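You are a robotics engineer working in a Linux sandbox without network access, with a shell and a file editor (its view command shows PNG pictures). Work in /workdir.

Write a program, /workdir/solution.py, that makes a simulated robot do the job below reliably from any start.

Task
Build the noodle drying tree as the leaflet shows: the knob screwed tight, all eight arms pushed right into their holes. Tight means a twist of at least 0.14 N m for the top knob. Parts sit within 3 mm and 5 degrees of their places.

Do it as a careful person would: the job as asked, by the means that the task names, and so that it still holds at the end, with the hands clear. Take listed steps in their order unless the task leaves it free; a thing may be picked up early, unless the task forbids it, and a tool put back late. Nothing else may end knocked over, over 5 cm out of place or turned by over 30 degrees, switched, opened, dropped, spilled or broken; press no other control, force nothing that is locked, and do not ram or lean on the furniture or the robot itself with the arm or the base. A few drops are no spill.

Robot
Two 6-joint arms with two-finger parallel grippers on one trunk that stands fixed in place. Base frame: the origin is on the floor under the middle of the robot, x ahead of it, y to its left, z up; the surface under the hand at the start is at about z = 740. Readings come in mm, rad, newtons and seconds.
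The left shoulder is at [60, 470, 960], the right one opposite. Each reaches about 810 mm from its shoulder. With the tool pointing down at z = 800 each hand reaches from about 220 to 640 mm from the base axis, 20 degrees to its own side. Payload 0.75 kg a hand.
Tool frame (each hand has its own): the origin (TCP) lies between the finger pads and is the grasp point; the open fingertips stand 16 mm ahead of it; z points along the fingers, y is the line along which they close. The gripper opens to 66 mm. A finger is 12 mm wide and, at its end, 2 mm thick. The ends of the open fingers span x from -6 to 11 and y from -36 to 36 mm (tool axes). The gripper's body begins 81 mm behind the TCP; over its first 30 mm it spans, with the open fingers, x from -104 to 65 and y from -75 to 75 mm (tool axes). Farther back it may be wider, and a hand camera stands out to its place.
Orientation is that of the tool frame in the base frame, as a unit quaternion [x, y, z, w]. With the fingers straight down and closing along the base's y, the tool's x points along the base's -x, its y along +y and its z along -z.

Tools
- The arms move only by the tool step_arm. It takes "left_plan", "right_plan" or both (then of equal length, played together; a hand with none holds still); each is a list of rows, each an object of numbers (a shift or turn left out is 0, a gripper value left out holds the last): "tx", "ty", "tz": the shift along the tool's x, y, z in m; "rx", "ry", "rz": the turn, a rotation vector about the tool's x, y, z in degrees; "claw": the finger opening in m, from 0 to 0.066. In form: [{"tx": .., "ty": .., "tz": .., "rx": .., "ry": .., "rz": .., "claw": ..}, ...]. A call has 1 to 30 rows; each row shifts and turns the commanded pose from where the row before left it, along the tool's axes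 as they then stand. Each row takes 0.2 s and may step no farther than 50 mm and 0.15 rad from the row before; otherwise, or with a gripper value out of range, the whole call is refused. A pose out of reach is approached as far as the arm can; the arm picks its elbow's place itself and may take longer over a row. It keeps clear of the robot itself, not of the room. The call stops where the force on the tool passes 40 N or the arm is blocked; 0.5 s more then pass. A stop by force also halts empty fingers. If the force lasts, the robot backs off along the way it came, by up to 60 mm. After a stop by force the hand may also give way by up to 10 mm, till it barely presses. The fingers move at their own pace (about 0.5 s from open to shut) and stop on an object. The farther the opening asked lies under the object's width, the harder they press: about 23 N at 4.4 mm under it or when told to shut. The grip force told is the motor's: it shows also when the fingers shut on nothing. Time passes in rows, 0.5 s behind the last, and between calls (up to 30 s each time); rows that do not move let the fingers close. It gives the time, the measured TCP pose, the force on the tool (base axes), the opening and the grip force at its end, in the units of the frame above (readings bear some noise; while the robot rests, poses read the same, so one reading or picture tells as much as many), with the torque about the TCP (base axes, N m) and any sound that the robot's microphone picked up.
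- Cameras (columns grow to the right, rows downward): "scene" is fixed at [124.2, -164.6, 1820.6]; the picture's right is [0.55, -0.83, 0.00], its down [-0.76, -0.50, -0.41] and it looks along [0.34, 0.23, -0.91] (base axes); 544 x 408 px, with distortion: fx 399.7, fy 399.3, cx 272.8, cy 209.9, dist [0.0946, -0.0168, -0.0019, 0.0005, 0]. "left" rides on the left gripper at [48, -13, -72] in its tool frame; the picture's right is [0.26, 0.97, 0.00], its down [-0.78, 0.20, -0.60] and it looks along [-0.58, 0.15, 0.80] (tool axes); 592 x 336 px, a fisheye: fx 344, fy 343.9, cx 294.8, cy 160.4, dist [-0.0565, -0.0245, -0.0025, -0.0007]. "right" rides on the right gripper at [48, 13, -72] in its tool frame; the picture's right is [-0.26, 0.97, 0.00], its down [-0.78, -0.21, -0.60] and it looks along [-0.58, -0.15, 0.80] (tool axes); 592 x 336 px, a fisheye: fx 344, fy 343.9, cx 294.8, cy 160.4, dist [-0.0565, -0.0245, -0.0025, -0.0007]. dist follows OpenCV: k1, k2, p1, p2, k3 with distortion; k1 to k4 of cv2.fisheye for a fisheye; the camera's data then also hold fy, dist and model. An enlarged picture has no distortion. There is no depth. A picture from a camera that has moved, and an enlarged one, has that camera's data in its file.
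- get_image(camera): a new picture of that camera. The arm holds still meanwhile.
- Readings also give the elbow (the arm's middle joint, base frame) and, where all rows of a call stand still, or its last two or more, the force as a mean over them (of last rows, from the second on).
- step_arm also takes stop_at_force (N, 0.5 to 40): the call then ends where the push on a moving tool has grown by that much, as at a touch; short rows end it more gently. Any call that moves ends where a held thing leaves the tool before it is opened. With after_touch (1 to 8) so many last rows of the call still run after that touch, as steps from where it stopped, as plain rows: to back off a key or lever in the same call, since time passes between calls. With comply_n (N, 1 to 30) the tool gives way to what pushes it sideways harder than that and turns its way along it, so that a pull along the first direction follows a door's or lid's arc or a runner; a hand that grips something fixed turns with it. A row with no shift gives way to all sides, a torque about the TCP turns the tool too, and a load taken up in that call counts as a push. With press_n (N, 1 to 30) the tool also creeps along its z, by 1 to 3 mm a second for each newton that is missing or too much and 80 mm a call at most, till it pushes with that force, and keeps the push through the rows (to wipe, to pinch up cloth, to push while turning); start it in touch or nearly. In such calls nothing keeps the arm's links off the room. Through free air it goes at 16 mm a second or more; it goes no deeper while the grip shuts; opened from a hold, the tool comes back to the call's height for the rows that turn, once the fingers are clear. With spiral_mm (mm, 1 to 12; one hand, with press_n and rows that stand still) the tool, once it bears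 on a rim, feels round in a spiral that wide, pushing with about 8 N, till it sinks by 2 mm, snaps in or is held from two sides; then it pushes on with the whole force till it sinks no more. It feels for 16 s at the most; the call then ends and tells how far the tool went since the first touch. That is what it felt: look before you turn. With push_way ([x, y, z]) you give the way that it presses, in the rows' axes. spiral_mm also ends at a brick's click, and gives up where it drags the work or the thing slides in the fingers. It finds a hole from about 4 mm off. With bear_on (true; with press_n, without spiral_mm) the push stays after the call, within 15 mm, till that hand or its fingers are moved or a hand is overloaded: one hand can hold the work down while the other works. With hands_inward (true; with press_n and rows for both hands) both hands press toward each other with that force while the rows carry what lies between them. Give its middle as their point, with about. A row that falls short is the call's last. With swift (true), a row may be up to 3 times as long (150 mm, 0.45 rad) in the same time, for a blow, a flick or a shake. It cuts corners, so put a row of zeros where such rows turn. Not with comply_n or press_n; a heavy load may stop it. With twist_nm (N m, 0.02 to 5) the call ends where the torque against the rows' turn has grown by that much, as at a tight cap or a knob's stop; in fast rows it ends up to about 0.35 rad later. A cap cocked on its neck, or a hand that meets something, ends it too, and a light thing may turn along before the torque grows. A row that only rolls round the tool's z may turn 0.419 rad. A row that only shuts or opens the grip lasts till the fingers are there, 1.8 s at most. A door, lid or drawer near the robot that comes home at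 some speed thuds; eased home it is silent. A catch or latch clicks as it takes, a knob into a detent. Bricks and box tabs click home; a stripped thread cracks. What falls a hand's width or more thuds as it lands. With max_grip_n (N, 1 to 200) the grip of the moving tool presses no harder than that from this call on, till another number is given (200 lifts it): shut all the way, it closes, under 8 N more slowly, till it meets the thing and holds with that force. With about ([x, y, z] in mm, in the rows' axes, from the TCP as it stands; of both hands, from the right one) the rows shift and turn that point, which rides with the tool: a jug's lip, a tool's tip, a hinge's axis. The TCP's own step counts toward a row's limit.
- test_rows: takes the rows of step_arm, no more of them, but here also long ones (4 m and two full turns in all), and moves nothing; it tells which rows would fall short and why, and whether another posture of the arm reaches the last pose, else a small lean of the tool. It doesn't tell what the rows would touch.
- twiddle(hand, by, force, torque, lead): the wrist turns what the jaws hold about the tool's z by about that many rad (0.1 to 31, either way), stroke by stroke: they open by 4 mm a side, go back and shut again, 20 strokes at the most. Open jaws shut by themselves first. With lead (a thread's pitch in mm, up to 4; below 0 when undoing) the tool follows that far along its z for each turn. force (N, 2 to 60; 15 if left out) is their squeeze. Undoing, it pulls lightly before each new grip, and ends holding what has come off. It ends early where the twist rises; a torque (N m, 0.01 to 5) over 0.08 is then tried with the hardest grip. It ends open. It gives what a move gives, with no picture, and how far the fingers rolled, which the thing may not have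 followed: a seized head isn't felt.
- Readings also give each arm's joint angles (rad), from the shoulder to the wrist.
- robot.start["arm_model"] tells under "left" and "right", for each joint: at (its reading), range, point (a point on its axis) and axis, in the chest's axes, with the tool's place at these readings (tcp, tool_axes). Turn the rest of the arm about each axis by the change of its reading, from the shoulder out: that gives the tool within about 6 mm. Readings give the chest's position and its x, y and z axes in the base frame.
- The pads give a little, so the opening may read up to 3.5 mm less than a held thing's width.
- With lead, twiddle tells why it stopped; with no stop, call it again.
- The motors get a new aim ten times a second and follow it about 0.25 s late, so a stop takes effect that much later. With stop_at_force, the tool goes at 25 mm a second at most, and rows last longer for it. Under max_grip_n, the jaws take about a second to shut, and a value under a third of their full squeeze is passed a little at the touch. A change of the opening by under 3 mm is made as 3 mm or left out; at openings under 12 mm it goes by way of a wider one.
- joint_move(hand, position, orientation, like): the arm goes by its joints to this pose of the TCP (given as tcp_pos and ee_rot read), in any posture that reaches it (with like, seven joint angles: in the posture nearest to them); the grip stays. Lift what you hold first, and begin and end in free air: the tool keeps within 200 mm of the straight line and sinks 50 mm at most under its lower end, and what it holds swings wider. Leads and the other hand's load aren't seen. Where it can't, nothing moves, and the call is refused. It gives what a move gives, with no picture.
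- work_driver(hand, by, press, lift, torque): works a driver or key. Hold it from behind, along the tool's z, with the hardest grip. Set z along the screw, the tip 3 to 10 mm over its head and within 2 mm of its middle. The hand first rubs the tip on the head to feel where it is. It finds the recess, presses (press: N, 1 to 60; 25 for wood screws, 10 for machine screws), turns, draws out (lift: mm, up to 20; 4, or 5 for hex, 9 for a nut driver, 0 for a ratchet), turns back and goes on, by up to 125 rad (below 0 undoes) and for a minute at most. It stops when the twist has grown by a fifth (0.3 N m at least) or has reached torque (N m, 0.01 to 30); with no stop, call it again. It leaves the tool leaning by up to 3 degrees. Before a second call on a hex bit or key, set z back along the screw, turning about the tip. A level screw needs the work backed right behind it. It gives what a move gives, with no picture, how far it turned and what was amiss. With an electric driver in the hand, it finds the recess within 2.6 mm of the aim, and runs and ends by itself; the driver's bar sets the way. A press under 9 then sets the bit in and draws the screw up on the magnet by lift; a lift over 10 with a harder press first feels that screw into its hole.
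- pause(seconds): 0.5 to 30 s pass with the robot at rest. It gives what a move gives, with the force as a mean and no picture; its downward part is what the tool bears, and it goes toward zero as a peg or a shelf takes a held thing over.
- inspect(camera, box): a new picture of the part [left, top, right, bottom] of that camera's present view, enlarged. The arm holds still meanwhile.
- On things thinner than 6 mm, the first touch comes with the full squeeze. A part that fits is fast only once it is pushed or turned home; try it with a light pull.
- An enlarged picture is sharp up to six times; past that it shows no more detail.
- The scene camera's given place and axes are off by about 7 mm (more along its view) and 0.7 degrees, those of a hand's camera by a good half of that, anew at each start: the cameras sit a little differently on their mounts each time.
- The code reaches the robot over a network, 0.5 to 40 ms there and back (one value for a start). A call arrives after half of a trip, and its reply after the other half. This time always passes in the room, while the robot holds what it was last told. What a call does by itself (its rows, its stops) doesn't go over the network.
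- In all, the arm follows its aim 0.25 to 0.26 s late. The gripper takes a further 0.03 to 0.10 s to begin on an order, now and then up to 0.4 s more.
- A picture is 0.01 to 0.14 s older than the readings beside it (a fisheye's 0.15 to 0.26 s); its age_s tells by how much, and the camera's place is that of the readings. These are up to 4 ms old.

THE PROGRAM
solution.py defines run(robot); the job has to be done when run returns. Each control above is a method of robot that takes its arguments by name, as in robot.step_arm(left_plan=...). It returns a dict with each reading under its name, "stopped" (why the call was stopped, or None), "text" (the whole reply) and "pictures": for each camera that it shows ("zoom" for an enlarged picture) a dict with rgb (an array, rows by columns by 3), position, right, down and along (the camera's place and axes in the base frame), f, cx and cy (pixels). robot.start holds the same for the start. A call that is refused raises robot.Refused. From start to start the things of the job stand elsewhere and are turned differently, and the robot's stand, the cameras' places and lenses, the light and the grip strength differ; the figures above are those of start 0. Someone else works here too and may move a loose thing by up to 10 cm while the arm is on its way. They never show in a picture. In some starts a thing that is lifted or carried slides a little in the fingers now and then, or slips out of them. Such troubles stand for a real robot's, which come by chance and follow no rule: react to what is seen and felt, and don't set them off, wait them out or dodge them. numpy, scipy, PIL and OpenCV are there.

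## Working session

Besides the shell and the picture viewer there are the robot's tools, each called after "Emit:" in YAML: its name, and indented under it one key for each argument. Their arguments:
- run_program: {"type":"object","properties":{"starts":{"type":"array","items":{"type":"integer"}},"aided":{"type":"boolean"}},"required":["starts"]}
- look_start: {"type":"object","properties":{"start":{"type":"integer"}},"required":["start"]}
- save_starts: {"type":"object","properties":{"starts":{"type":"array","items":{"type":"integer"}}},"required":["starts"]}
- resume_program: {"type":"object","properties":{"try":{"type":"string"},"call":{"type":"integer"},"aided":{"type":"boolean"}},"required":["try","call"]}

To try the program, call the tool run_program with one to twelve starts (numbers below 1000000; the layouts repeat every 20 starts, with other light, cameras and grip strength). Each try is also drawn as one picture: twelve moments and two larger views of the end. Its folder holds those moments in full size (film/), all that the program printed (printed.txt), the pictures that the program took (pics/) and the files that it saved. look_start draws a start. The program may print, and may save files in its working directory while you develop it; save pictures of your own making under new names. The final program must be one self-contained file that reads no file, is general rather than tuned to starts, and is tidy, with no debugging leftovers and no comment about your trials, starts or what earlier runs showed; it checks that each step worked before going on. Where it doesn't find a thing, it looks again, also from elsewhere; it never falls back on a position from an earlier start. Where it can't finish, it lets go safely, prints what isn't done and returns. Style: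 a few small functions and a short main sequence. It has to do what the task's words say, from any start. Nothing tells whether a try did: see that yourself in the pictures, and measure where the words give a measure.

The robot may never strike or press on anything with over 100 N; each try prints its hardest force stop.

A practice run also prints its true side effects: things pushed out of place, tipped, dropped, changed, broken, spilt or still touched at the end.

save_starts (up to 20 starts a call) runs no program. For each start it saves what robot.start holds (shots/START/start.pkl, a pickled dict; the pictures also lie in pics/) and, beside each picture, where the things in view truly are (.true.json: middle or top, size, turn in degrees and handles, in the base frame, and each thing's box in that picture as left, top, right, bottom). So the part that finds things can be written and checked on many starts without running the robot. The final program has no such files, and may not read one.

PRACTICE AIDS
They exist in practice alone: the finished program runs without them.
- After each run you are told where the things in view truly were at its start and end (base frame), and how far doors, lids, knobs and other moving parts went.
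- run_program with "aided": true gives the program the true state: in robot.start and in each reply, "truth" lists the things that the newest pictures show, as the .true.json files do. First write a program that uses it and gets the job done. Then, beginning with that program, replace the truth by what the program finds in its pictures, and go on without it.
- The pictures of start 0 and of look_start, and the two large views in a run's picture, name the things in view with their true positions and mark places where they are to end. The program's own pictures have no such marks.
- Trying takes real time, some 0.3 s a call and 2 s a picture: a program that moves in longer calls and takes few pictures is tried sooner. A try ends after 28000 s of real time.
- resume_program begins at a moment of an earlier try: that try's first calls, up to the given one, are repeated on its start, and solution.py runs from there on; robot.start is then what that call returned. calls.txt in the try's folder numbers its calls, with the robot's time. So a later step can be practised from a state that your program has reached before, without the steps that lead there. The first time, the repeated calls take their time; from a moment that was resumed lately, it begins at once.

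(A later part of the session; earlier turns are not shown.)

View /tmp/a.png

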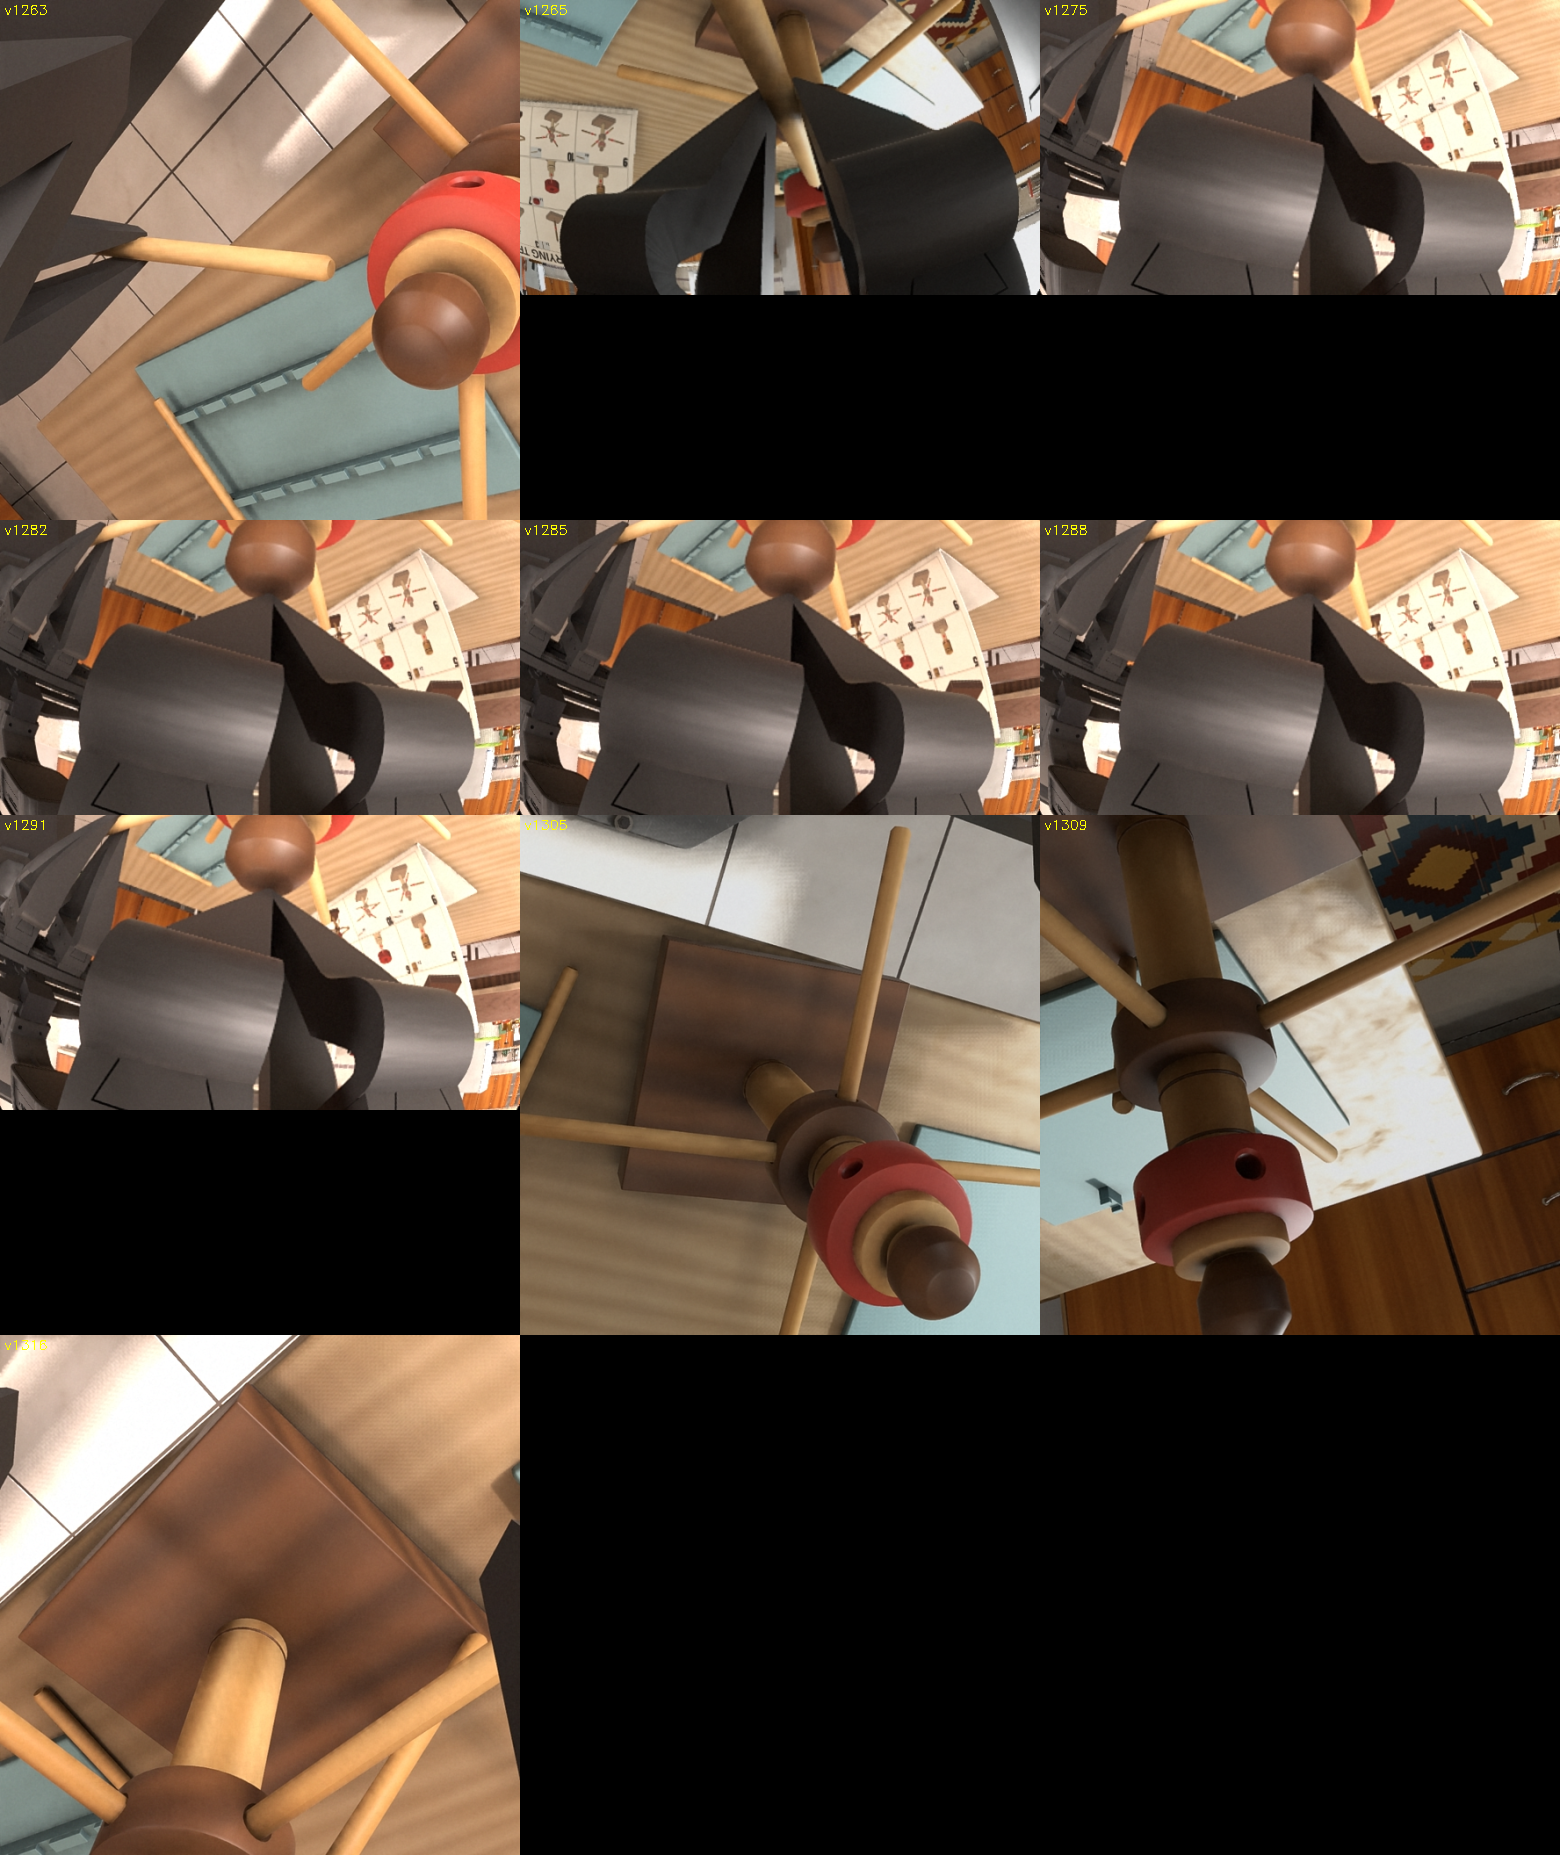

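```bash
cd /workdir; wc -l src/*; cat src/70_build.py
```

```text
  246 src/10_geometry.py
  111 src/20_parts.py
  191 src/30_vision.py
  215 src/40_arm.py
  244 src/50_workshop.py
  223 src/55_search.py
   78 src/57_survey.py
  303 src/60_handle.py
  506 src/70_build.py
 2117 total


# ---------------------------------------------------------------- seating a part

# For each part of the stack: the heights on the post of its middle and of where it enters, and its pitch.
STACK = {'long sleeve': (-40.5, 98.5, 15), 'dark hub': (21.5, 98.5, 90), 'short sleeve': (53.5, 98.5, 15),
         'red hub': (85.5, 98.5, 90), 'washer': (103.0, 114.5, 15), 'knob': (121.5, 114.5, 15)}
STUD_TOP, HOLE_DEPTH, THREAD_PITCH, STROKE, TIGHT, KNOB_GRIP = 114.5, 18.0, 1.0, 2.6, 0.25, 8.0
# How far each part can shift and turn on what carries it, from the base outward.
PLAY = {'post': spread(0, [0, 0, 2]), 'long sleeve': spread([0.7, 0.7, 0], 0), 'dark hub': spread(0, [0, 0, 1]),
        'short sleeve': spread([0.7, 0.7, 0], 0), 'red hub': spread(0, [0, 0, 1]), 'washer': spread([0.3, 0.3, 0], 0),
        'knob': spread(0, 0)}
# How far out of its seat a part may measure; a dowel's rounded end makes it look longer.
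SLACK = dict.fromkeys(KIT, 2.0) | {'dowel': 2.7}
# How a dowel droops in its hole, how far a push may tip the post, and how far a hub turns on it.
DROOP, MOST_TIP, HUB_PLAY = 3 * DEG, 1.6 * DEG, 2 * DEG


def post_seat(shop):
    return Seat('post', shop['base'], pose([0, 0, half_length('post') - 8]), 24, 32, 90)


def stack_seat(shop, kind):
    middle, entry, pitch = STACK[kind]
    foot = middle - half_length(kind)
    return Seat(kind, shop['post'], pose([0, 0, middle]), entry - foot, STUD_TOP + 6 - foot, pitch)


def dowel_seats(shop, hub):
    """A hub's four seats, the far ones first."""
    holes = [hole_pose(FIRST_HOLE[hub] + k * np.pi / 2) for k in range(4)]
    seats = [Seat('dowel', shop[hub], backed(hole, HOLE_DEPTH - half_length('dowel')), HOLE_DEPTH, HOLE_DEPTH + 18, 15) for hole in holes]
    return sorted(seats, key=lambda seat: -seat.T[0, 3])


def stand_upright(shop):
    """Take the post to be upright again. It is loose in the base, and tips under the lightest push."""
    post = shop['post']
    post.place = post_seat(shop).place @ pose(R=yawed(bearing(post.place[:3, 0])))


def tree_play(shop, sway, tilt):
    """The spreads of the base and of what it carries, with the post tipping by that many degrees."""
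    riders = [thing for kind in PLAY for thing in shop.all(kind) if thing.rides_on(shop['base'])]
    return {shop['base']: sway} | {thing: PLAY[thing.kind] + spread(0, [tilt, tilt, 0]) * (thing.kind == 'post') for thing in riders}


def bookmark(things, views):
    """A function that puts the things and the views' cameras back where they are now."""
    places, cameras = [thing.place for thing in things], [view.T for view in views]

    def go_back():
        for thing, place in zip(things, places):
            thing.place = place
        for view, T in zip(views, cameras):
            view.T = T
    return go_back


def measure(shop, views, part, play, sway, shaky=(), tilt=0.0):
    """Fit a part and the tree to the views. A wider search counts where it ends clearly better."""
    start_over, options = bookmark(shop.things, views), []
    for scales, handicap in ([1], 0), ([2.5, 1], 0.12):
        for scale in scales:
            found = shop.refine(views, tree_play(shop, sway * scale, tilt * scale) | {part: play * scale}, shaky, 6 * scale)
        shares = found.pop(part), max(found.values())
        if min(shares) > SEEN:
            options.append((sum(shares) - handicap, bookmark(shop.things, views)))
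        start_over()
    if not options:
        raise Unseen(f'the {part.kind} or the tree is not seen where it should be')
    max(options, key=lambda option: option[0])[1]()


def outlook(part, seat):
    """The point to watch while a part goes into its seat, and the points to have in view."""
    height = seat.entry + 10 if part.kind == 'dowel' else seat.height(part)
    end = seat.above(height - half_length(part.kind))[:3, 3]
    return end, np.vstack([around(end, 70 if part.kind == 'dowel' else 50), part.corners[norm(part.corners - end) < 160]])


def sight(shop, arm, part, seat):
    """Measure a held part against the tree, with the other hand's camera from two sides. Returns its last view."""
    observer, (end, points), views, level = shop.partner(arm), outlook(part, seat), [], part.kind == 'dowel'
    arm.relax()
    for azimuth, dip, distance in ((-25, 15, 240), (25, 55, 240)) if level else ((45, 20, 200), (-25, 20, 200)):
        shop.watch(observer, [end], azimuth, dip, distance, [part, *shop.all('post'), shop['base']], views)
        views.append(shop.look(observer, points))
    play = spread(3, {'knob': 0, 'post': [3, 3, 0.6]}.get(part.kind, 3))
    measure(shop, views + [shop.look(arm)], part, play, spread([3, 3, 2], [0, 0, 1]), views, 0.5 * level)
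    return views[-1]


def wiggle(arm, part, seat, height):
    """Push on toward that height in small circles, twisting to and fro."""
    circles = [pose(yawed(a) @ [1.5, 0, 0], yawed(2.5 * DEG * np.sin(a / 2))) for a in range(13)] + [np.eye(4)]
    path = [arm.solve(seat.above(height) @ circle @ inv(part.place), arm.q) for circle in circles]
    arm.follow([q for q in path if q is not None])


def enter(arm, part, seat):
    """Start a held part into its seat. The knob catches on the stud by a light push."""
    if part.entered and seat.height(part) < seat.entry + 1:
        return
    seat.close_in(part, seat.hover, 2)
    arm.glide(seat.tool(part, seat.entry + 6), 3, learn=0.6)
    if seat.height(part) > seat.entry + 13:
        back_out(arm, part, seat)
    seat.close_in(part, seat.entry + 3.5, 8)
    seat.close_in(part, seat.entry - 3.5, 1)
    if part.kind not in ('knob', 'dowel'):
        arm.glide(seat.tool(part, seat.entry - 9), 1.5)
        if seat.height(part) > seat.entry - 5:
            wiggle(arm, part, seat, seat.entry - 10)
            if seat.height(part) > seat.entry - 5:
                back_out(arm, part, seat)
    part.entered = True


def back_out(arm, part, seat):
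    arm.glide(seat.tool(part, seat.hover + 4), 4)
    part.entered = False
    raise Trouble(f'the {part.kind} did not go in')


def height_seen(shop, dowel, seat, view):
    """A held dowel's height over its seat, by another look from where the view was taken."""
    found = shop.refine([shop.look_again(view)], tree_play(shop, spread([0.7, 0.7, 0], 0), 2) | {dowel: spread(0.5, 1)}, reach=10)
    if max(found[thing] for thing in (seat.anchor, shop['red hub'], shop['knob'])) < SEEN:
        stand_upright(shop)
        raise Trouble('the top of the tree is not seen where it should be')
    return seat.height(dowel)


def pressing_pose(shop, arm, dowel, shifts):
    """The easiest free pose for shut fingertips on the knob, while the other hand makes these shifts, and a posture over it."""
    room, options = Room(shop, arm), []
    for shift in shifts:
        room.make_way(shift)
    for lean, aside in itertools.product(range(25, 76, 10), range(-90, 91, 15)):
        T = pose(-2 * dowel.axis) @ on_knob(shop, arm, lean, aside)
        high = arm.solve(lifted(T, 25))
        if high is not None and (down := arm.straight(high, lifted(T, -32), 20)):
            options.append((strain(high) + abs(lean - 35) / 60 + abs(aside) / 90, T, high, down[0]))
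    for _, T, high, low in sorted(options, key=lambda option: option[0]):
        if room.clearance(high, 0) > 8 and room.clearance(low, 0) > 2 and room.route(high, 0, 12):
            return T, high
    raise Trouble(f'the {arm.side} hand cannot reach the knob')


@contextmanager
def steadying(shop, arm, dowel, shifts):
    """Keep a finger pressed on the knob, and give its hand's view of the tree.

    The post and the red hub are loose: left free, they rock the arms out of their holes.
    """
    T, high = pressing_pose(shop, arm, dowel, shifts)
    arm.set_gap(0)
    shop.travel(arm, high)
    try:
        arm.settle(lifted(T, 20), 2)
        arm.glide(lifted(T, 6), 3)
        arm.settle(lifted(T, 2), 2)
        arm.play([{}] * 8, press_n=5, push_way=(-arm.T[2, :3]).tolist(), bear_on=True)
        view = shop.look(arm)
        found = shop.refine([view], {shop[kind]: spread(0, 0) for kind in ('base', *STACK)}, [view])
        if abs(gap_to(T, arm.T)[2]) > 6 or max(found.values()) < SEEN:
            raise Trouble('the finger does not rest on the knob')
        yield view
    finally:
        arm.swing(arm.q)
        arm.glide(lifted(arm.T, 25), 3)


def push_in(shop, arm, dowel, seat, view):
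    """Push a held dowel till it stops at the bottom of its hole, following the hole as the post tips. Returns the height left."""
    goal = height = height_seen(shop, dowel, seat, view)
    for _ in range(8):
        at_bottom = height < 1 and (height > goal + 1.5 or goal < -3)
        if at_bottom or norm(shop['post'].axis[:2]) > MOST_TIP:
            break
        goal = max(height - (7 if height < seat.entry - 3 else 3.5), min(height, 0) - 2.5)
        arm.glide(seat.tool(dowel, goal), 1.5)
        height = height_seen(shop, dowel, seat, view)
    stand_upright(shop)
    return height


def arms_in(shop, hub):
    return sum(dowel.carrier is shop[hub] for dowel in shop.all('dowel'))


def turn_to_stop(arm, dowel):
    """Turn a hub by one of its arms against the corners of the post. Evenly laden, it would rattle in between."""
    hub = dowel.carrier
    arm.glide(pose(5 * np.cross(UP, dowel.axis)) @ arm.T, 1.5)
    hub.T = slid(hub.T, [0, 0, HUB_PLAY - wrap(bearing(hub.place[:3, 0]), np.pi / 2)])


def insert(shop, arm, dowel, seat, view):
    """Put a held dowel in its hole, ease the post back and let go."""
    for _ in range(3):
        enter(arm, dowel, seat)
        height = push_in(shop, arm, dowel, seat, view)
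        if height < 3:
            break
        arm.glide(seat.tool(dowel, height + 5), 1.5)
    else:
        back_out(arm, dowel, seat)
    if seat.height(dowel) < height - 2.5:
        arm.glide(seat.tool(dowel, height - 1), 1.5)
    dowel.ride_on(seat.anchor)
    dowel.T = seat.above(0)
    if seat.anchor.kind == 'red hub' and arms_in(shop, 'red hub') > 2:
        turn_to_stop(arm, dowel)
    let_go(arm, dowel)


def push_home(shop, dowel, seat):
    """Take a dowel that stands out of its hole, and push it in."""
    arm, grip, opening = choose_hand(shop, dowel, ways_to_go_on(shop, dowel, seat))
    dowel.ride_on(shop['base'])
    view = come_up(shop, arm, dowel, grip, opening)
    if shop.refine([view], {shop['base']: spread([3, 3, 2], 0), dowel: spread(0.5, 1)}, reach=8)[dowel] < SEEN:
        raise Trouble('the dowel is no longer where it was')
    with steadying(shop, shop.partner(arm), dowel, [run_up(dowel) * arm.T[:3, 2], -(seat.height(dowel) + 4) * dowel.axis]) as view:
        close_on(arm, dowel, grip)
        seat.take_spin_of(dowel)
        insert(shop, arm, dowel, seat, view)


def lower(arm, part, seat):
    for height in [*np.arange(seat.height(part) - 30, 8, -30), -2.5]:
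        arm.glide(seat.tool(part, height), 5)


def start_knob(shop, arm, knob, seat, view):
    """Put the knob on the stud and lift it again. If it has caught, the loose post brings the washer up with it."""
    washer = shop['washer']
    enter(arm, knob, seat)
    stood, low = washer.T, knob.at[2]
    arm.glide(seat.tool(knob, seat.entry + 9), 2)
    rise = knob.at[2] - low
    likeliest(shop, [shop.look_again(view)], washer, [stood, lifted(stood, rise)], spread([3, 3, 1], 1))
    risen, washer.T = washer.at[2] - stood[2, 3], stood
    if risen < rise / 2:
        back_out(arm, knob, seat)
    arm.glide(seat.tool(knob, seat.entry - 3.5), 2)


def regrip(shop, arm, knob):
    """Roll back with open fingers and take the knob again where it is seen: the post is loose, and leans."""
    knob.ride_on(None)
    arm.set_gap(WIDTHS['knob'] + 16)
    arm.roll(STROKE)
    if not confirm(shop, [shop.look(arm)], knob, reach=8):
        let_go(arm, knob)
        raise Trouble('the knob is not seen between the fingers')
    arm.settle(pose(knob.at + KNOB_GRIP * UP, arm.T[:3, :3]))
    arm.relax()
    arm.set_gap(0)
    knob.ride_on(arm)
    if not holds(arm, knob):
        raise Trouble('the knob is no longer between the fingers')


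def tighten(arm, knob):
    """Turn on in small steps. Returns whether the twist got high enough."""
    for _ in range(12):
        if arm.roll(arm.command[5] - 0.04) or not holds(arm, knob):
            break
        if abs(arm.call('pause', seconds=0.5)[f'{arm.side}_moment'][2]) > TIGHT:
            return True
    return False


def screw_down(shop, arm, knob):
    """Turn the knob stroke by stroke till it resists, then tighten it."""
    for _ in range(14):
        arm.relax()
        start = arm.q[5]
        resists = arm.roll(-STROKE, 0.25, twist_nm=0.08)
        knob.T = lifted(knob.T, -THREAD_PITCH * (start - arm.q[5]) / (2 * np.pi))
        if resists and holds(arm, knob) and tighten(arm, knob):
            return
        regrip(shop, arm, knob)
    knob.entered = False
    raise Trouble('the knob does not get tight')


def seat_part(shop, arm, part, seat):
    """Put a held part in its seat and let go, or else pass it on. A knob held aslant is only started on the stud."""
    if not seat.engages(part) and not carry(shop, arm, part, seat):
        return hand_over(shop, arm, part, seat) if part.kind == 'dowel' else put_down(shop, arm, part, stopovers(shop, arm, seat))
    seat.take_spin_of(part)
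    view = sight(shop, arm, part, seat)
    if part.kind == 'dowel':
        if arms_in(shop, 'red hub') < 2:
            return insert(shop, arm, part, seat, view)
        with steadying(shop, view.arm, part, [-(seat.height(part) + 4) * part.axis, retreat(arm, part)]) as view:
            return insert(shop, arm, part, seat, view)
    if part.kind != 'knob':
        enter(arm, part, seat)
    elif not part.entered:
        start_knob(shop, arm, part, seat, view)
    shop.park(view.arm)
    if part.kind == 'knob' and part.axis @ arm.T[:3, 2] < -0.95:
        screw_down(shop, arm, part)
        seat.fastened = True
    elif part.kind != 'knob':
        lower(arm, part, seat)
    part.ride_on(seat.anchor)
    let_go(arm, part)


def see_on_post(shop, arm, part, seat):
    """Measure a part of the stack. It may have stayed where the hand left it, or slid on."""
    poses = [seat.above(height) for height in np.arange(0, max(seat.height(part), 0) + 5, 5)]
    points = np.vstack([apply(T, part.shape.corners) for T in poses])
    shop.watch(arm, [points.mean(0)], 0, 20, 200 + 0.6 * np.ptp(points[:, 2]), [part, seat.anchor, *shop.all('post')])
    view = shop.look(arm, np.vstack([points, around(apply(poses[0], -half_length(part.kind) * UP), 60)]))
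    likeliest(shop, [view], part, poses, spread(2, [0.5, 0.5, 2]))
    part.T = min(poses, key=lambda T: norm(T[:3, 3] - part.at))
    measure(shop, [view], part, spread([0.4, 0.4, 3], [0, 0, 2]), spread([2, 2, 0], [0, 0, 1]), [view])
    part.T = seat.above(seat.height(part) * (seat.height(part) > SLACK[part.kind]))


def see_in_hub(shop, arm, dowel, seat):
    """Measure a dowel in its hole, where it droops: first its line, then where on that line it ends."""
    stand_upright(shop)
    foot, views = seat.above(0) @ dowel.pivot, []
    dowel.T = nudged(foot, np.r_[0, 0, 0, DROOP * np.cross(UP, foot[:3, 2])]) @ inv(dowel.pivot)
    ends = apply(dowel.T, [[0, 0, -40], [0, 0, 75]])
    for azimuth, dip in (0, 70), (20, 30):
        shop.watch(arm, ends, azimuth, dip, 290, [dowel], views)
        views.append(shop.look(arm, np.vstack([around(ends[1], 25), around(seat.anchor.at, 45)])))
    measure(shop, views, dowel, spread(0.2, [0.5, 0.5, 2]), spread([2, 2, 1.5], [0, 0, 1]), views, 0.2)
    dowel.shape = DOWEL_END
    likeliest(shop, views, dowel, [backed(dowel.T, -height) for height in range(-2, 13, 2)], spread(1, 0), 3)
    dowel.shape = SHAPES['dowel']


def is_seated(shop, part, seat):
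    """Look at a part that has been let go in its seat."""
    arm, base = shop.nearest_first(part.at)[0], shop['base']
    part.ride_on(seat.anchor)
    base.T = lifted(base.T, TABLE + half_length('base') - base.at[2])
    shop.park(shop.partner(arm))
    try:
        (see_in_hub if part.kind == 'dowel' else see_on_post)(shop, arm, part, seat)
    except Unseen:
        shop.lose(part)
        raise
    seated = seat.fastened and seat.height(part) < SLACK[part.kind]
    part.ride_on(seat.anchor if seated else None)
    return seated


def give_up_grip(shop, part, seat):
    """Leave a held part in its seat if it has gone in some way, else on the table."""
    arm = part.carrier
    if not part.entered or part.kind == 'dowel' and seat.height(part) > 8:
        if part.entered:
            arm.glide(seat.tool(part, seat.hover), 4)
        return set_aside(shop, part)
    part.ride_on(seat.anchor)
    let_go(arm, part)


def mount(shop, seat):
    """Take the next step toward having a part in the seat. Returns whether it is there."""
    part = next((t for t in shop.all(seat.kind) if isinstance(t.carrier, Arm) or seat.engages(t)), None)
    if part is None:
        fetch(shop, find(shop, seat.kind), seat)
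    elif isinstance(part.carrier, Arm):
        part.attempts += 1
        if part.attempts > 3:
            give_up_grip(shop, part, seat)
        else:
            seat_part(shop, part.carrier, part, seat)
    elif is_seated(shop, part, seat):
        return True
    else:
        (push_home if part.kind == 'dowel' else fetch)(shop, part, seat)
    return False


# ---------------------------------------------------------------- the job

def work_spot(shop):
    """Where the base should stand for a hand to reach down on the knob, and the parts that are in its way there."""
    base, boards = shop['base'], [thing for thing in shop.things if 'board' in thing.kind]
    parts = [thing for thing in shop.things if thing.kind in STACK]
    shifts = np.array([(0, 0, 0)] + [(x, y, 0) for x in range(-280, 100, 10) for y in range(-280, 281, 10)])
    rim = apply(base.T, frame(150, 150, 0).outline(UP, 15)[0])
    left, right = (level_span(base.at + shifts, arm.shoulder) for arm in (shop.left, shop.right))
    reach, near = np.minimum(left, right + 10), base.at[0] + shifts[:, 0]
    overhang = (shop.table_edge + 8 - rim[:, 0].min() - shifts[:, 0]).clip(0)
    cost = reach.clip(490) + 3 * (reach - 525).clip(0) + 0.3 * np.maximum(left, right) + 2 * (left - 630).clip(0) + 1.5 * overhang
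    cost += 3 * (max(335, shop.table_edge + 75) - near).clip(0) + 30 - shop.room_at(rim + shifts[:, None], parts, 99).min(1).clip(0, 30)
    free, best = shop.room_at(rim + shifts[:, None], boards, 45).min(1), (cost[0] - 20, shifts[0], [])
    for k in np.argsort(cost):
        way = rim + np.linspace(0, shifts[k], 15)[:, None]
        if cost[k] < best[0] and free[k] > 8 and shop.room_at(way, boards, 45).min() > min(free[0] - 1, 8):
            blocking = [part for part in parts if part.shape.distance(apply(inv(part.T), way[1:].reshape(-1, 3) * [1, 1, 0] + part.at * UP)) < 6]
            best = min(best, (cost[k] + 50 * len(blocking), shifts[k], blocking), key=lambda option: option[0])
    return best[1:]


def move_tree(shop):
    """Take the next step toward having the base at the work spot. Returns whether it stands there."""
    locate_base(shop)
    shift, blocking = work_spot(shop)
    if part := shop.load(shop.left) or shop.load(shop.right) or (blocking and locate(shop, blocking[0])):
        set_aside(shop, part, [Thing('base', pose(share * shift) @ shop['base'].T) for share in (0.5, 1)])
    elif shift.any() and not blocking:
        drag(shop, shift)
    return not shift.any()


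def drag(shop, shift):
    """Drag the base by the post. The arm gives under the load, so a second pull makes up for what is missing."""
    base, post, level = shop['base'], shop['post'], np.array([1, 1, 0, 0, 0, 0])
    place, seat = post.place, Seat('post', None, pose(shift) @ post.T, 0, 0, 360)
    try:
        arm = pick(shop, post, ((arm, seat, DRAGGING_GRIPS) for arm in shop.nearest_first(seat.T[:3, 3])), lift=0)
    finally:
        post.carrier, post.place = base, place
    start, goal = arm.T, pose(shift) @ arm.T
    try:
        arm.glide(goal, 6)
        arm.glide(nudged(goal, gap_to(arm.T, goal) * level), 3)
    finally:
        base.T = nudged(base.T, gap_to(start, arm.T) * level)
        let_go(arm, post)


def recover(shop, seat=None):
    """After trouble: note what has left a hand, clear the empty hands away, and see whether the base has moved."""
    for arm in shop.left, shop.right:
        part = shop.load(arm)
        if part and not holds(arm, part):
            if seat and seat.engages(part) and seat.height(part) < seat.entry:
                part.ride_on(seat.anchor)
                part.T = part.T if part.kind in ('knob', 'dowel') else seat.above(0)
            else:
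                shop.lose(part)
            let_go(arm, part)
    for arm in shop.left, shop.right:
        if not shop.load(arm):
            with suppress(Trouble):
                shop.park(arm)
    if shop.all('base') and not any(part.entered for part in shop.things if isinstance(part.carrier, Arm)):
        locate_base(shop)


def persist(shop, step, *seat, tries=16):
    """Repeat a step till it reports that it is done. Returns whether it did so at once."""
    for k in range(tries):
        try:
            if step(shop, *seat):
                return k == 0
        except Trouble as trouble:
            print(f'Trying again: {trouble}.')
            with suppress(Trouble):
                recover(shop, *seat)
    raise Hopeless('it did not work out in many tries')


def build(shop):
    """Build the tree in the leaflet's order, naming each step as it is done."""
    persist(shop, survey, tries=3)
    persist(shop, mount, post_seat(shop))
    yield 'post'
    persist(shop, move_tree)
    for kind in STACK:
        persist(shop, mount, stack_seat(shop, kind))
        yield kind
    seats = [seat for hub in FIRST_HOLE for seat in dowel_seats(shop, hub)]
    for seat in seats:
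        persist(shop, mount, seat)
        yield 'arm'
    for _ in range(4):
        if all([persist(shop, mount, seat) for seat in reversed(seats)]):
            yield 'last check of the arms'
            return
    raise Hopeless('the arms keep creeping out of their holes')


def clear_hands(shop):
    for arm in shop.left, shop.right:
        with suppress(Trouble):
            if part := shop.load(arm):
                set_aside(shop, part)
        with suppress(Trouble):
            shop.park(arm)


def run(robot):
    shop, to_do = Workshop(robot), ['post', *STACK, *['arm'] * 8, 'last check of the arms']
    try:
        for step in build(shop):
            to_do.remove(step)
    except Hopeless as reason:
        print(f'Stopped: {reason}. Not done: {", ".join(to_do)}.')
    clear_hands(shop)
```

```bash
cd /workdir; cat src/60_handle.py
```

```text
# ---------------------------------------------------------------- taking and carrying

# Per part, in the order of preference: the hand's leans from the part's axis in degrees (below zero with the
# camera toward the part's top), the heights on that axis to grip at, and how far toward the fingertips it lies.
GRIPS = {
    'post': ((68, 76, 84), (-46, -30, -10, 20, 42, 82), (0, 8, 12)),
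    'long sleeve': ((55, 65, 75), (20, 32), (0, 6)),
    'dark hub': ((42, 48, 30), (5, 7, 9), (2, 6)),
    'short sleeve': ((45, 55, 65), (4, 10), (0, 6)),
    'red hub': ((25, 35, 15, 45), (4, 6, 8), (2, 6)),
    'washer': ((20, 30, 10, 38), (1.5, 3, 4, 5), (11.5,)),
    'knob': ((0,), (2, 5), (8,)),
    'dowel': ((-60, 60, -75, 75, 90, -90), (20, 0, 35, 50), (7, 11, 13.5)),
}
PASSING_GRIPS = dict(GRIPS, knob=((48, 35, 60, 135), (0, 2), (8, 11)), dowel=((55, -55, 62, -62, 70, -70, 85, -85), (28, 20), (7, 11, 13.5)))
SECOND_GRIPS = dict(GRIPS, dowel=((60, -60, 45, -45, 75, -75, 30, 82, -82, 90, -90), (35, 20, 50, 61), (7, 11)))
DRAGGING_GRIPS = (68, 62, 76), (-46, -38), (0, 8)
WIDTHS = {'post': 14, 'long sleeve': 32, 'short sleeve': 32, 'dark hub': 60, 'red hub': 60, 'washer': 40, 'knob': 30, 'dowel': 9}
RELEASE = {kind: width + 12 for kind, width in WIDTHS.items()} | {'dowel': 36}
RETREAT = dict.fromkeys(WIDTHS, 45) | {'knob': 24}


class Seat:
    """A part's place on its anchor, or in the room. It may go there turned by any multiple of pitch degrees.

    It comes along -z: it is measured at the height hover, and enters its seat at the height entry.
    """

    def __init__(self, kind, anchor, place, entry, hover, pitch, lying=False):
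        self.kind, self.anchor, self.place, self.lying = kind, anchor, place, lying
        self.entry, self.hover, self.pitch = entry, hover, pitch
        turns = [yawed(angle * DEG) for angle in range(0, 360, pitch)]
        self.spins = [a @ LYING @ b for a in turns for b in turns] if lying else turns
        self.spin, self.fastened = self.spins[0], kind != 'knob'

    @property
    def T(self):
        return self.anchor.T @ self.place if self.anchor else self.place

    def above(self, height):
        return self.T @ pose([0, 0, height], self.spin)

    def tool(self, part, height):
        return self.above(height) @ inv(part.place)

    def close_in(self, part, height, tries):
        """Settle a held part at that height, with its leading end in line."""
        part.carrier.settle(self.tool(part, height), tries, backed(part.place, half_length(part.kind)), 0.4)

    def height(self, part):
        return (inv(self.T) @ part.T)[2, 3]

    def engages(self, part):
        """Whether the part is in line with the seat, and no higher than where it hovers."""
        offset = inv(self.T) @ part.T
        return norm(offset[:2, 3]) < 12 and -8 < offset[2, 3] < self.hover + 8 and offset[2, 2] > 0.95

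    def take_spin_of(self, part):
        self.spin = max(self.spins, key=lambda spin: np.sum(self.T[:3, :3] @ spin * part.T[:3, :3]))

    def rest_of_way(self, part):
        """This seat for a part that engages it already, and keeps its spin."""
        self.take_spin_of(part)
        return Seat(self.kind, self.anchor, self.place @ pose(R=self.spin), self.entry, self.height(part), 360)

    def postures(self, arm, grip):
        """The costs, spins and hovering postures with which a part in that grip can be seated, best first."""
        options, spin = [], self.spin
        for self.spin in self.spins:
            high = arm.solve(self.above(self.hover + 4) @ grip)
            low = None if high is None else arm.solve(self.above(0) @ grip)
            if low is not None:
                upward = max((self.above(0) @ grip)[2, 2] + 0.3, 0)
                options.append((strain(high) + strain(low) + 2 * np.abs(high - low).max() + 3 * upward, self.spin, high))
        self.spin = spin
        return sorted(options, key=lambda option: option[0])

    def choose(self, room, grip):
        """Settle on the best spin for which the hand's way is free; returns the hovering posture or None."""
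        for _, self.spin, q in self.postures(room.arm, grip)[:16]:
            down = room.arm.straight(q, self.above(0) @ grip, 25)
            back = down and room.arm.straight(down[-1], backed(self.above(0) @ grip, RETREAT[self.kind]), 25)
            if back and all(room.clearance(p, RELEASE[self.kind]) > 1 for p in [q] + down + back):
                return q
        return None


def on_knob(shop, arm, lean, aside):
    """The tool's pose with shut fingertips on top of the knob; its lean, and its turn from the shoulder's bearing, in degrees."""
    top = apply(shop['knob'].T, half_length('knob') * UP)
    R = pointing(bearing(top - arm.shoulder) + aside * DEG, lean * DEG)
    return pose(top - R @ FINGERTIP, R)


def standing_by(shop, arm, seat):
    """The posture of the arm that does not seat the part. For a dowel, it needs room to steady the tree."""
    return arm.solve(on_knob(shop, arm, 55, 0)) if seat.kind == 'dowel' and seat.anchor else arm.rest


def run_up(part):
    """From how far the hand comes up to a part. There is little reach to spare over the stud."""
    return 27 if part.kind == 'knob' and part.entered else 55


def plan_grasp(shop, arm, part, seat, grips, shifts=()):
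    """The best free grasp that also reaches the seat: the tool's pose in the part's frame, and the opening.

    The other hand makes these shifts from where it is; with none, it goes out of the way.
    """
    options, seating = [], {}
    for (i, lean), (j, height), (k, depth) in itertools.product(*map(enumerate, grips)):
        for azimuth in range(0, 360, 90 if part.kind == 'post' else 15):
            grip = pose([0, 0, height], pointing(azimuth * DEG, lean * DEG)) @ pose([-4.5 * (lean != 0), 0, -depth])
            key = i, j, k, azimuth % seat.pitch
            for side in (np.eye(4), FLIP)[:1 if part.kind in ('post', 'knob') or seat.engages(part) else 2]:
                T = part.T @ side @ grip
                q = arm.solve(T) if T[2, 2] < -0.15 else None
                if q is not None:
                    if key not in seating:
                        seating[key] = min([option[0] for option in seat.postures(arm, grip)] + [np.inf])
                    options.append((strain(q) + seating[key] / 2 + 0.2 * (i + j + k) + 3 * abs(T[2, 1]), key, grip, side, q))
    partner = shop.partner(arm)
    room, later = (Room(shop, arm, [part], q) for q in (None if shifts else partner.rest, standing_by(shop, partner, seat)))
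    for shift in shifts:
        room.make_way(shift)
    blocked, routes = set(), 5
    for cost, key, grip, side, q in sorted(options, key=lambda option: option[0])[:400]:
        for opening in np.minimum(WIDTHS[part.kind] + np.array([16, 9]), OPEN):
            if cost < np.inf and routes and key not in blocked and room.clearance(q, opening) > 1.5:
                path = arm.straight(q, backed(part.T @ side @ grip, run_up(part)), 14)
                if not path or any(room.clearance(p, opening) < 3 for p in path):
                    continue
                if seat.choose(later, grip) is None:
                    blocked.add(key)
                elif room.route(path[-1], opening, 12):
                    part.T = part.T @ side
                    return grip, opening
                else:
                    routes -= 1
                break
    return None


def holds(arm, part):
    return abs(arm.gap + 1.5 - WIDTHS[part.kind]) < 3.5


def come_up(shop, arm, part, grip, opening):
    """Bring the open hand to just before a part. Returns its view from there."""
    arm.set_gap(opening)
    shop.travel(arm, arm.solve(backed(part.T @ grip, run_up(part)), arm.solve(part.T @ grip)))
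    return shop.look(arm, np.vstack([part.corners, around(part.at, 40)]))


def close_on(arm, part, grip):
    T = part.T @ grip
    arm.glide(backed(T, 26))
    arm.settle(backed(T, 26), 3, along=0.4)
    arm.glide(backed(T, 3), 6)
    arm.settle(T)
    arm.set_gap(0)
    if not holds(arm, part):
        let_go(arm, part)
        raise Trouble(f'the fingers did not close on the {part.kind}')
    part.ride_on(arm)
    part.place[1, 3], part.attempts = 0, 0


def take(shop, arm, part, grip, opening):
    """Close the hand on a part, after a last look from just before it."""
    planned = part.at
    if not confirm(shop, [come_up(shop, arm, part, grip, opening)], part, SEEN, 8):
        raise Trouble(f'the {part.kind} is no longer where it was')
    if norm(part.at - planned) > 7:
        raise Trouble(f'the {part.kind} has moved')
    close_on(arm, part, grip)


def retreat(arm, part):
    return -RETREAT[part.kind] * arm.T[:3, 2]


def let_go(arm, part):
    arm.relax()
    arm.set_gap(RELEASE[part.kind])
    arm.glide(pose(retreat(arm, part)) @ arm.T, 8)


def carry(shop, arm, part, seat):
    """Bring a held part to hover over its seat. Returns whether the arm reaches it."""
    q = seat.choose(Room(shop, arm, beside=standing_by(shop, shop.partner(arm), seat)), inv(part.place))
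    if q is not None:
        shop.park(shop.partner(arm))
        shop.travel(arm, q)
        arm.glide(seat.tool(part, seat.hover), 2)
    return q is not None


def places_to_put_down(shop, arm, kind, taker, avoid=()):
    """Seats on the bare table within the arm's reach, the handiest for the taker first."""
    points = np.array([(x, y, TABLE) for x in range(260, 700, 30) for y in range(-500, 560, 30)])
    standing = [thing for thing in shop.things if not isinstance(thing.carrier, Arm)]
    room = shop.room_at(points, [*standing, *avoid]) - SHAPES[kind].solids[0].radius
    cost = np.maximum(level_span(points, taker.shoulder), 480) - 2 * np.minimum(room, 30)
    best = [points[k] for k in np.argsort(cost) if room[k] > 12 and level_span(points[k], arm.shoulder) < 680][:24:2]
    upright = [Seat(kind, None, pose(point + half_length(kind) * UP), 0, 25, 15) for point in best]
    lying = [Seat(kind, None, pose(point + (WIDTHS[kind] / 2 + drop) * UP), 0, 25, 45, lying=True) for drop in (0, 8, 16) for point in best]
    return lying if kind in ('post', 'dowel') else upright + lying * (kind == 'knob')


def ways_back(part):
    """The seat of a post or a dowel where it was taken from, if it is one."""
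    if part.kind in ('post', 'dowel') and part.taken_from is not None:
        seat = Seat(part.kind, None, lifted(part.taken_from, 1.5), 0, 25, 90 if part.kind == 'post' else 15, lying=True)
        seat.spins = [spin for spin in seat.spins if abs(spin[0, 2]) > 0.99]
        yield seat


def meeting_places(shop, giver):
    """Seats in the air over the tree, where a dowel lies across between the arms."""
    return [Seat('dowel', None, pose([shop['post'].at[0] + x, 0, z], turn([side * giver.sign * np.pi / 2, 0, 0])), 0, 0, 15)
            for side in (-1, 1) for x, z in ((110, 1030), (40, 1060), (-30, 1080))]


def stopovers(shop, arm, seat):
    """Where an arm can leave a part that it cannot bring to its seat, so that it can be taken on from there."""
    if seat.kind == 'dowel':
        yield from meeting_places(shop, arm)
        return
    if seat.kind == 'knob':
        yield seat
    taker = shop.nearest_first(seat.T[:3, 3])[0]
    for place in places_to_put_down(shop, arm, seat.kind, taker):
        if place.lying or plan_grasp(shop, taker, Thing(seat.kind, place.T), seat, GRIPS[seat.kind]):
            yield place


def choose_hand(shop, part, ways):
    """The arm, grip and opening for the first of the ways (arm, seat, grips) that is open. The other arm makes way."""
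    for arm, seat, grips in ways:
        if grasp := plan_grasp(shop, arm, part, seat, grips):
            shop.park(shop.partner(arm))
            return arm, *grasp
    raise Trouble(f'no hand can take the {part.kind}')


def pick(shop, part, ways, lift=50):
    arm, grip, opening = choose_hand(shop, part, ways)
    take(shop, arm, part, grip, opening)
    if lift:
        part.taken_from = pose(part.at, yawed(bearing(part.axis)))
        arm.glide(lifted(arm.T, lift))
    return arm


def ways_to_go_on(shop, part, seat):
    return ((arm, seat.rest_of_way(part), SECOND_GRIPS[part.kind]) for arm in shop.nearest_first(part.at))


def fetch(shop, part, seat):
    """Take a part so that it can go to its seat, or else so that it can be passed on."""
    arms = shop.nearest_first(part.at)
    part.attempts += 1
    if seat.engages(part):
        return pick(shop, part, ways_to_go_on(shop, part, seat), lift=0)
    direct = ((arm, seat, GRIPS[part.kind]) for arm in arms)
    passing = ((arm, stop, PASSING_GRIPS[part.kind]) for arm in arms for stop in stopovers(shop, arm, seat))
    return pick(shop, part, itertools.chain(direct, passing))


def put_down(shop, arm, part, seats):
    for seat in seats:
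        if carry(shop, arm, part, seat):
            arm.glide(seat.tool(part, 6), 4)
            for height in 2, -1.5:
                arm.settle(seat.tool(part, height), 1)
            part.ride_on(None)
            part.sure = False
            return let_go(arm, part)
    raise Trouble(f'no place to put the {part.kind} down')


def set_aside(shop, part, avoid=()):
    """Put a part back, or down on the bare table, clear of the things to avoid."""
    def places(arm):
        return places_to_put_down(shop, arm, part.kind, arm, avoid)

    if not isinstance(part.carrier, Arm):
        pick(shop, part, ((arm, place, PASSING_GRIPS[part.kind]) for arm in shop.nearest_first(part.at) for place in places(arm)))
    put_down(shop, part.carrier, part, [*ways_back(part), *places(part.carrier)])


def hand_over(shop, giver, part, seat):
    taker = shop.partner(giver)
    for meeting in meeting_places(shop, giver):
        if carry(shop, giver, part, meeting):
            giver.relax()
            if grasp := plan_grasp(shop, taker, part, seat, GRIPS[part.kind], [retreat(giver, part)]):
                take(shop, taker, part, *grasp)
                return let_go(giver, part)
    raise Trouble(f'the {part.kind} cannot change hands')
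```

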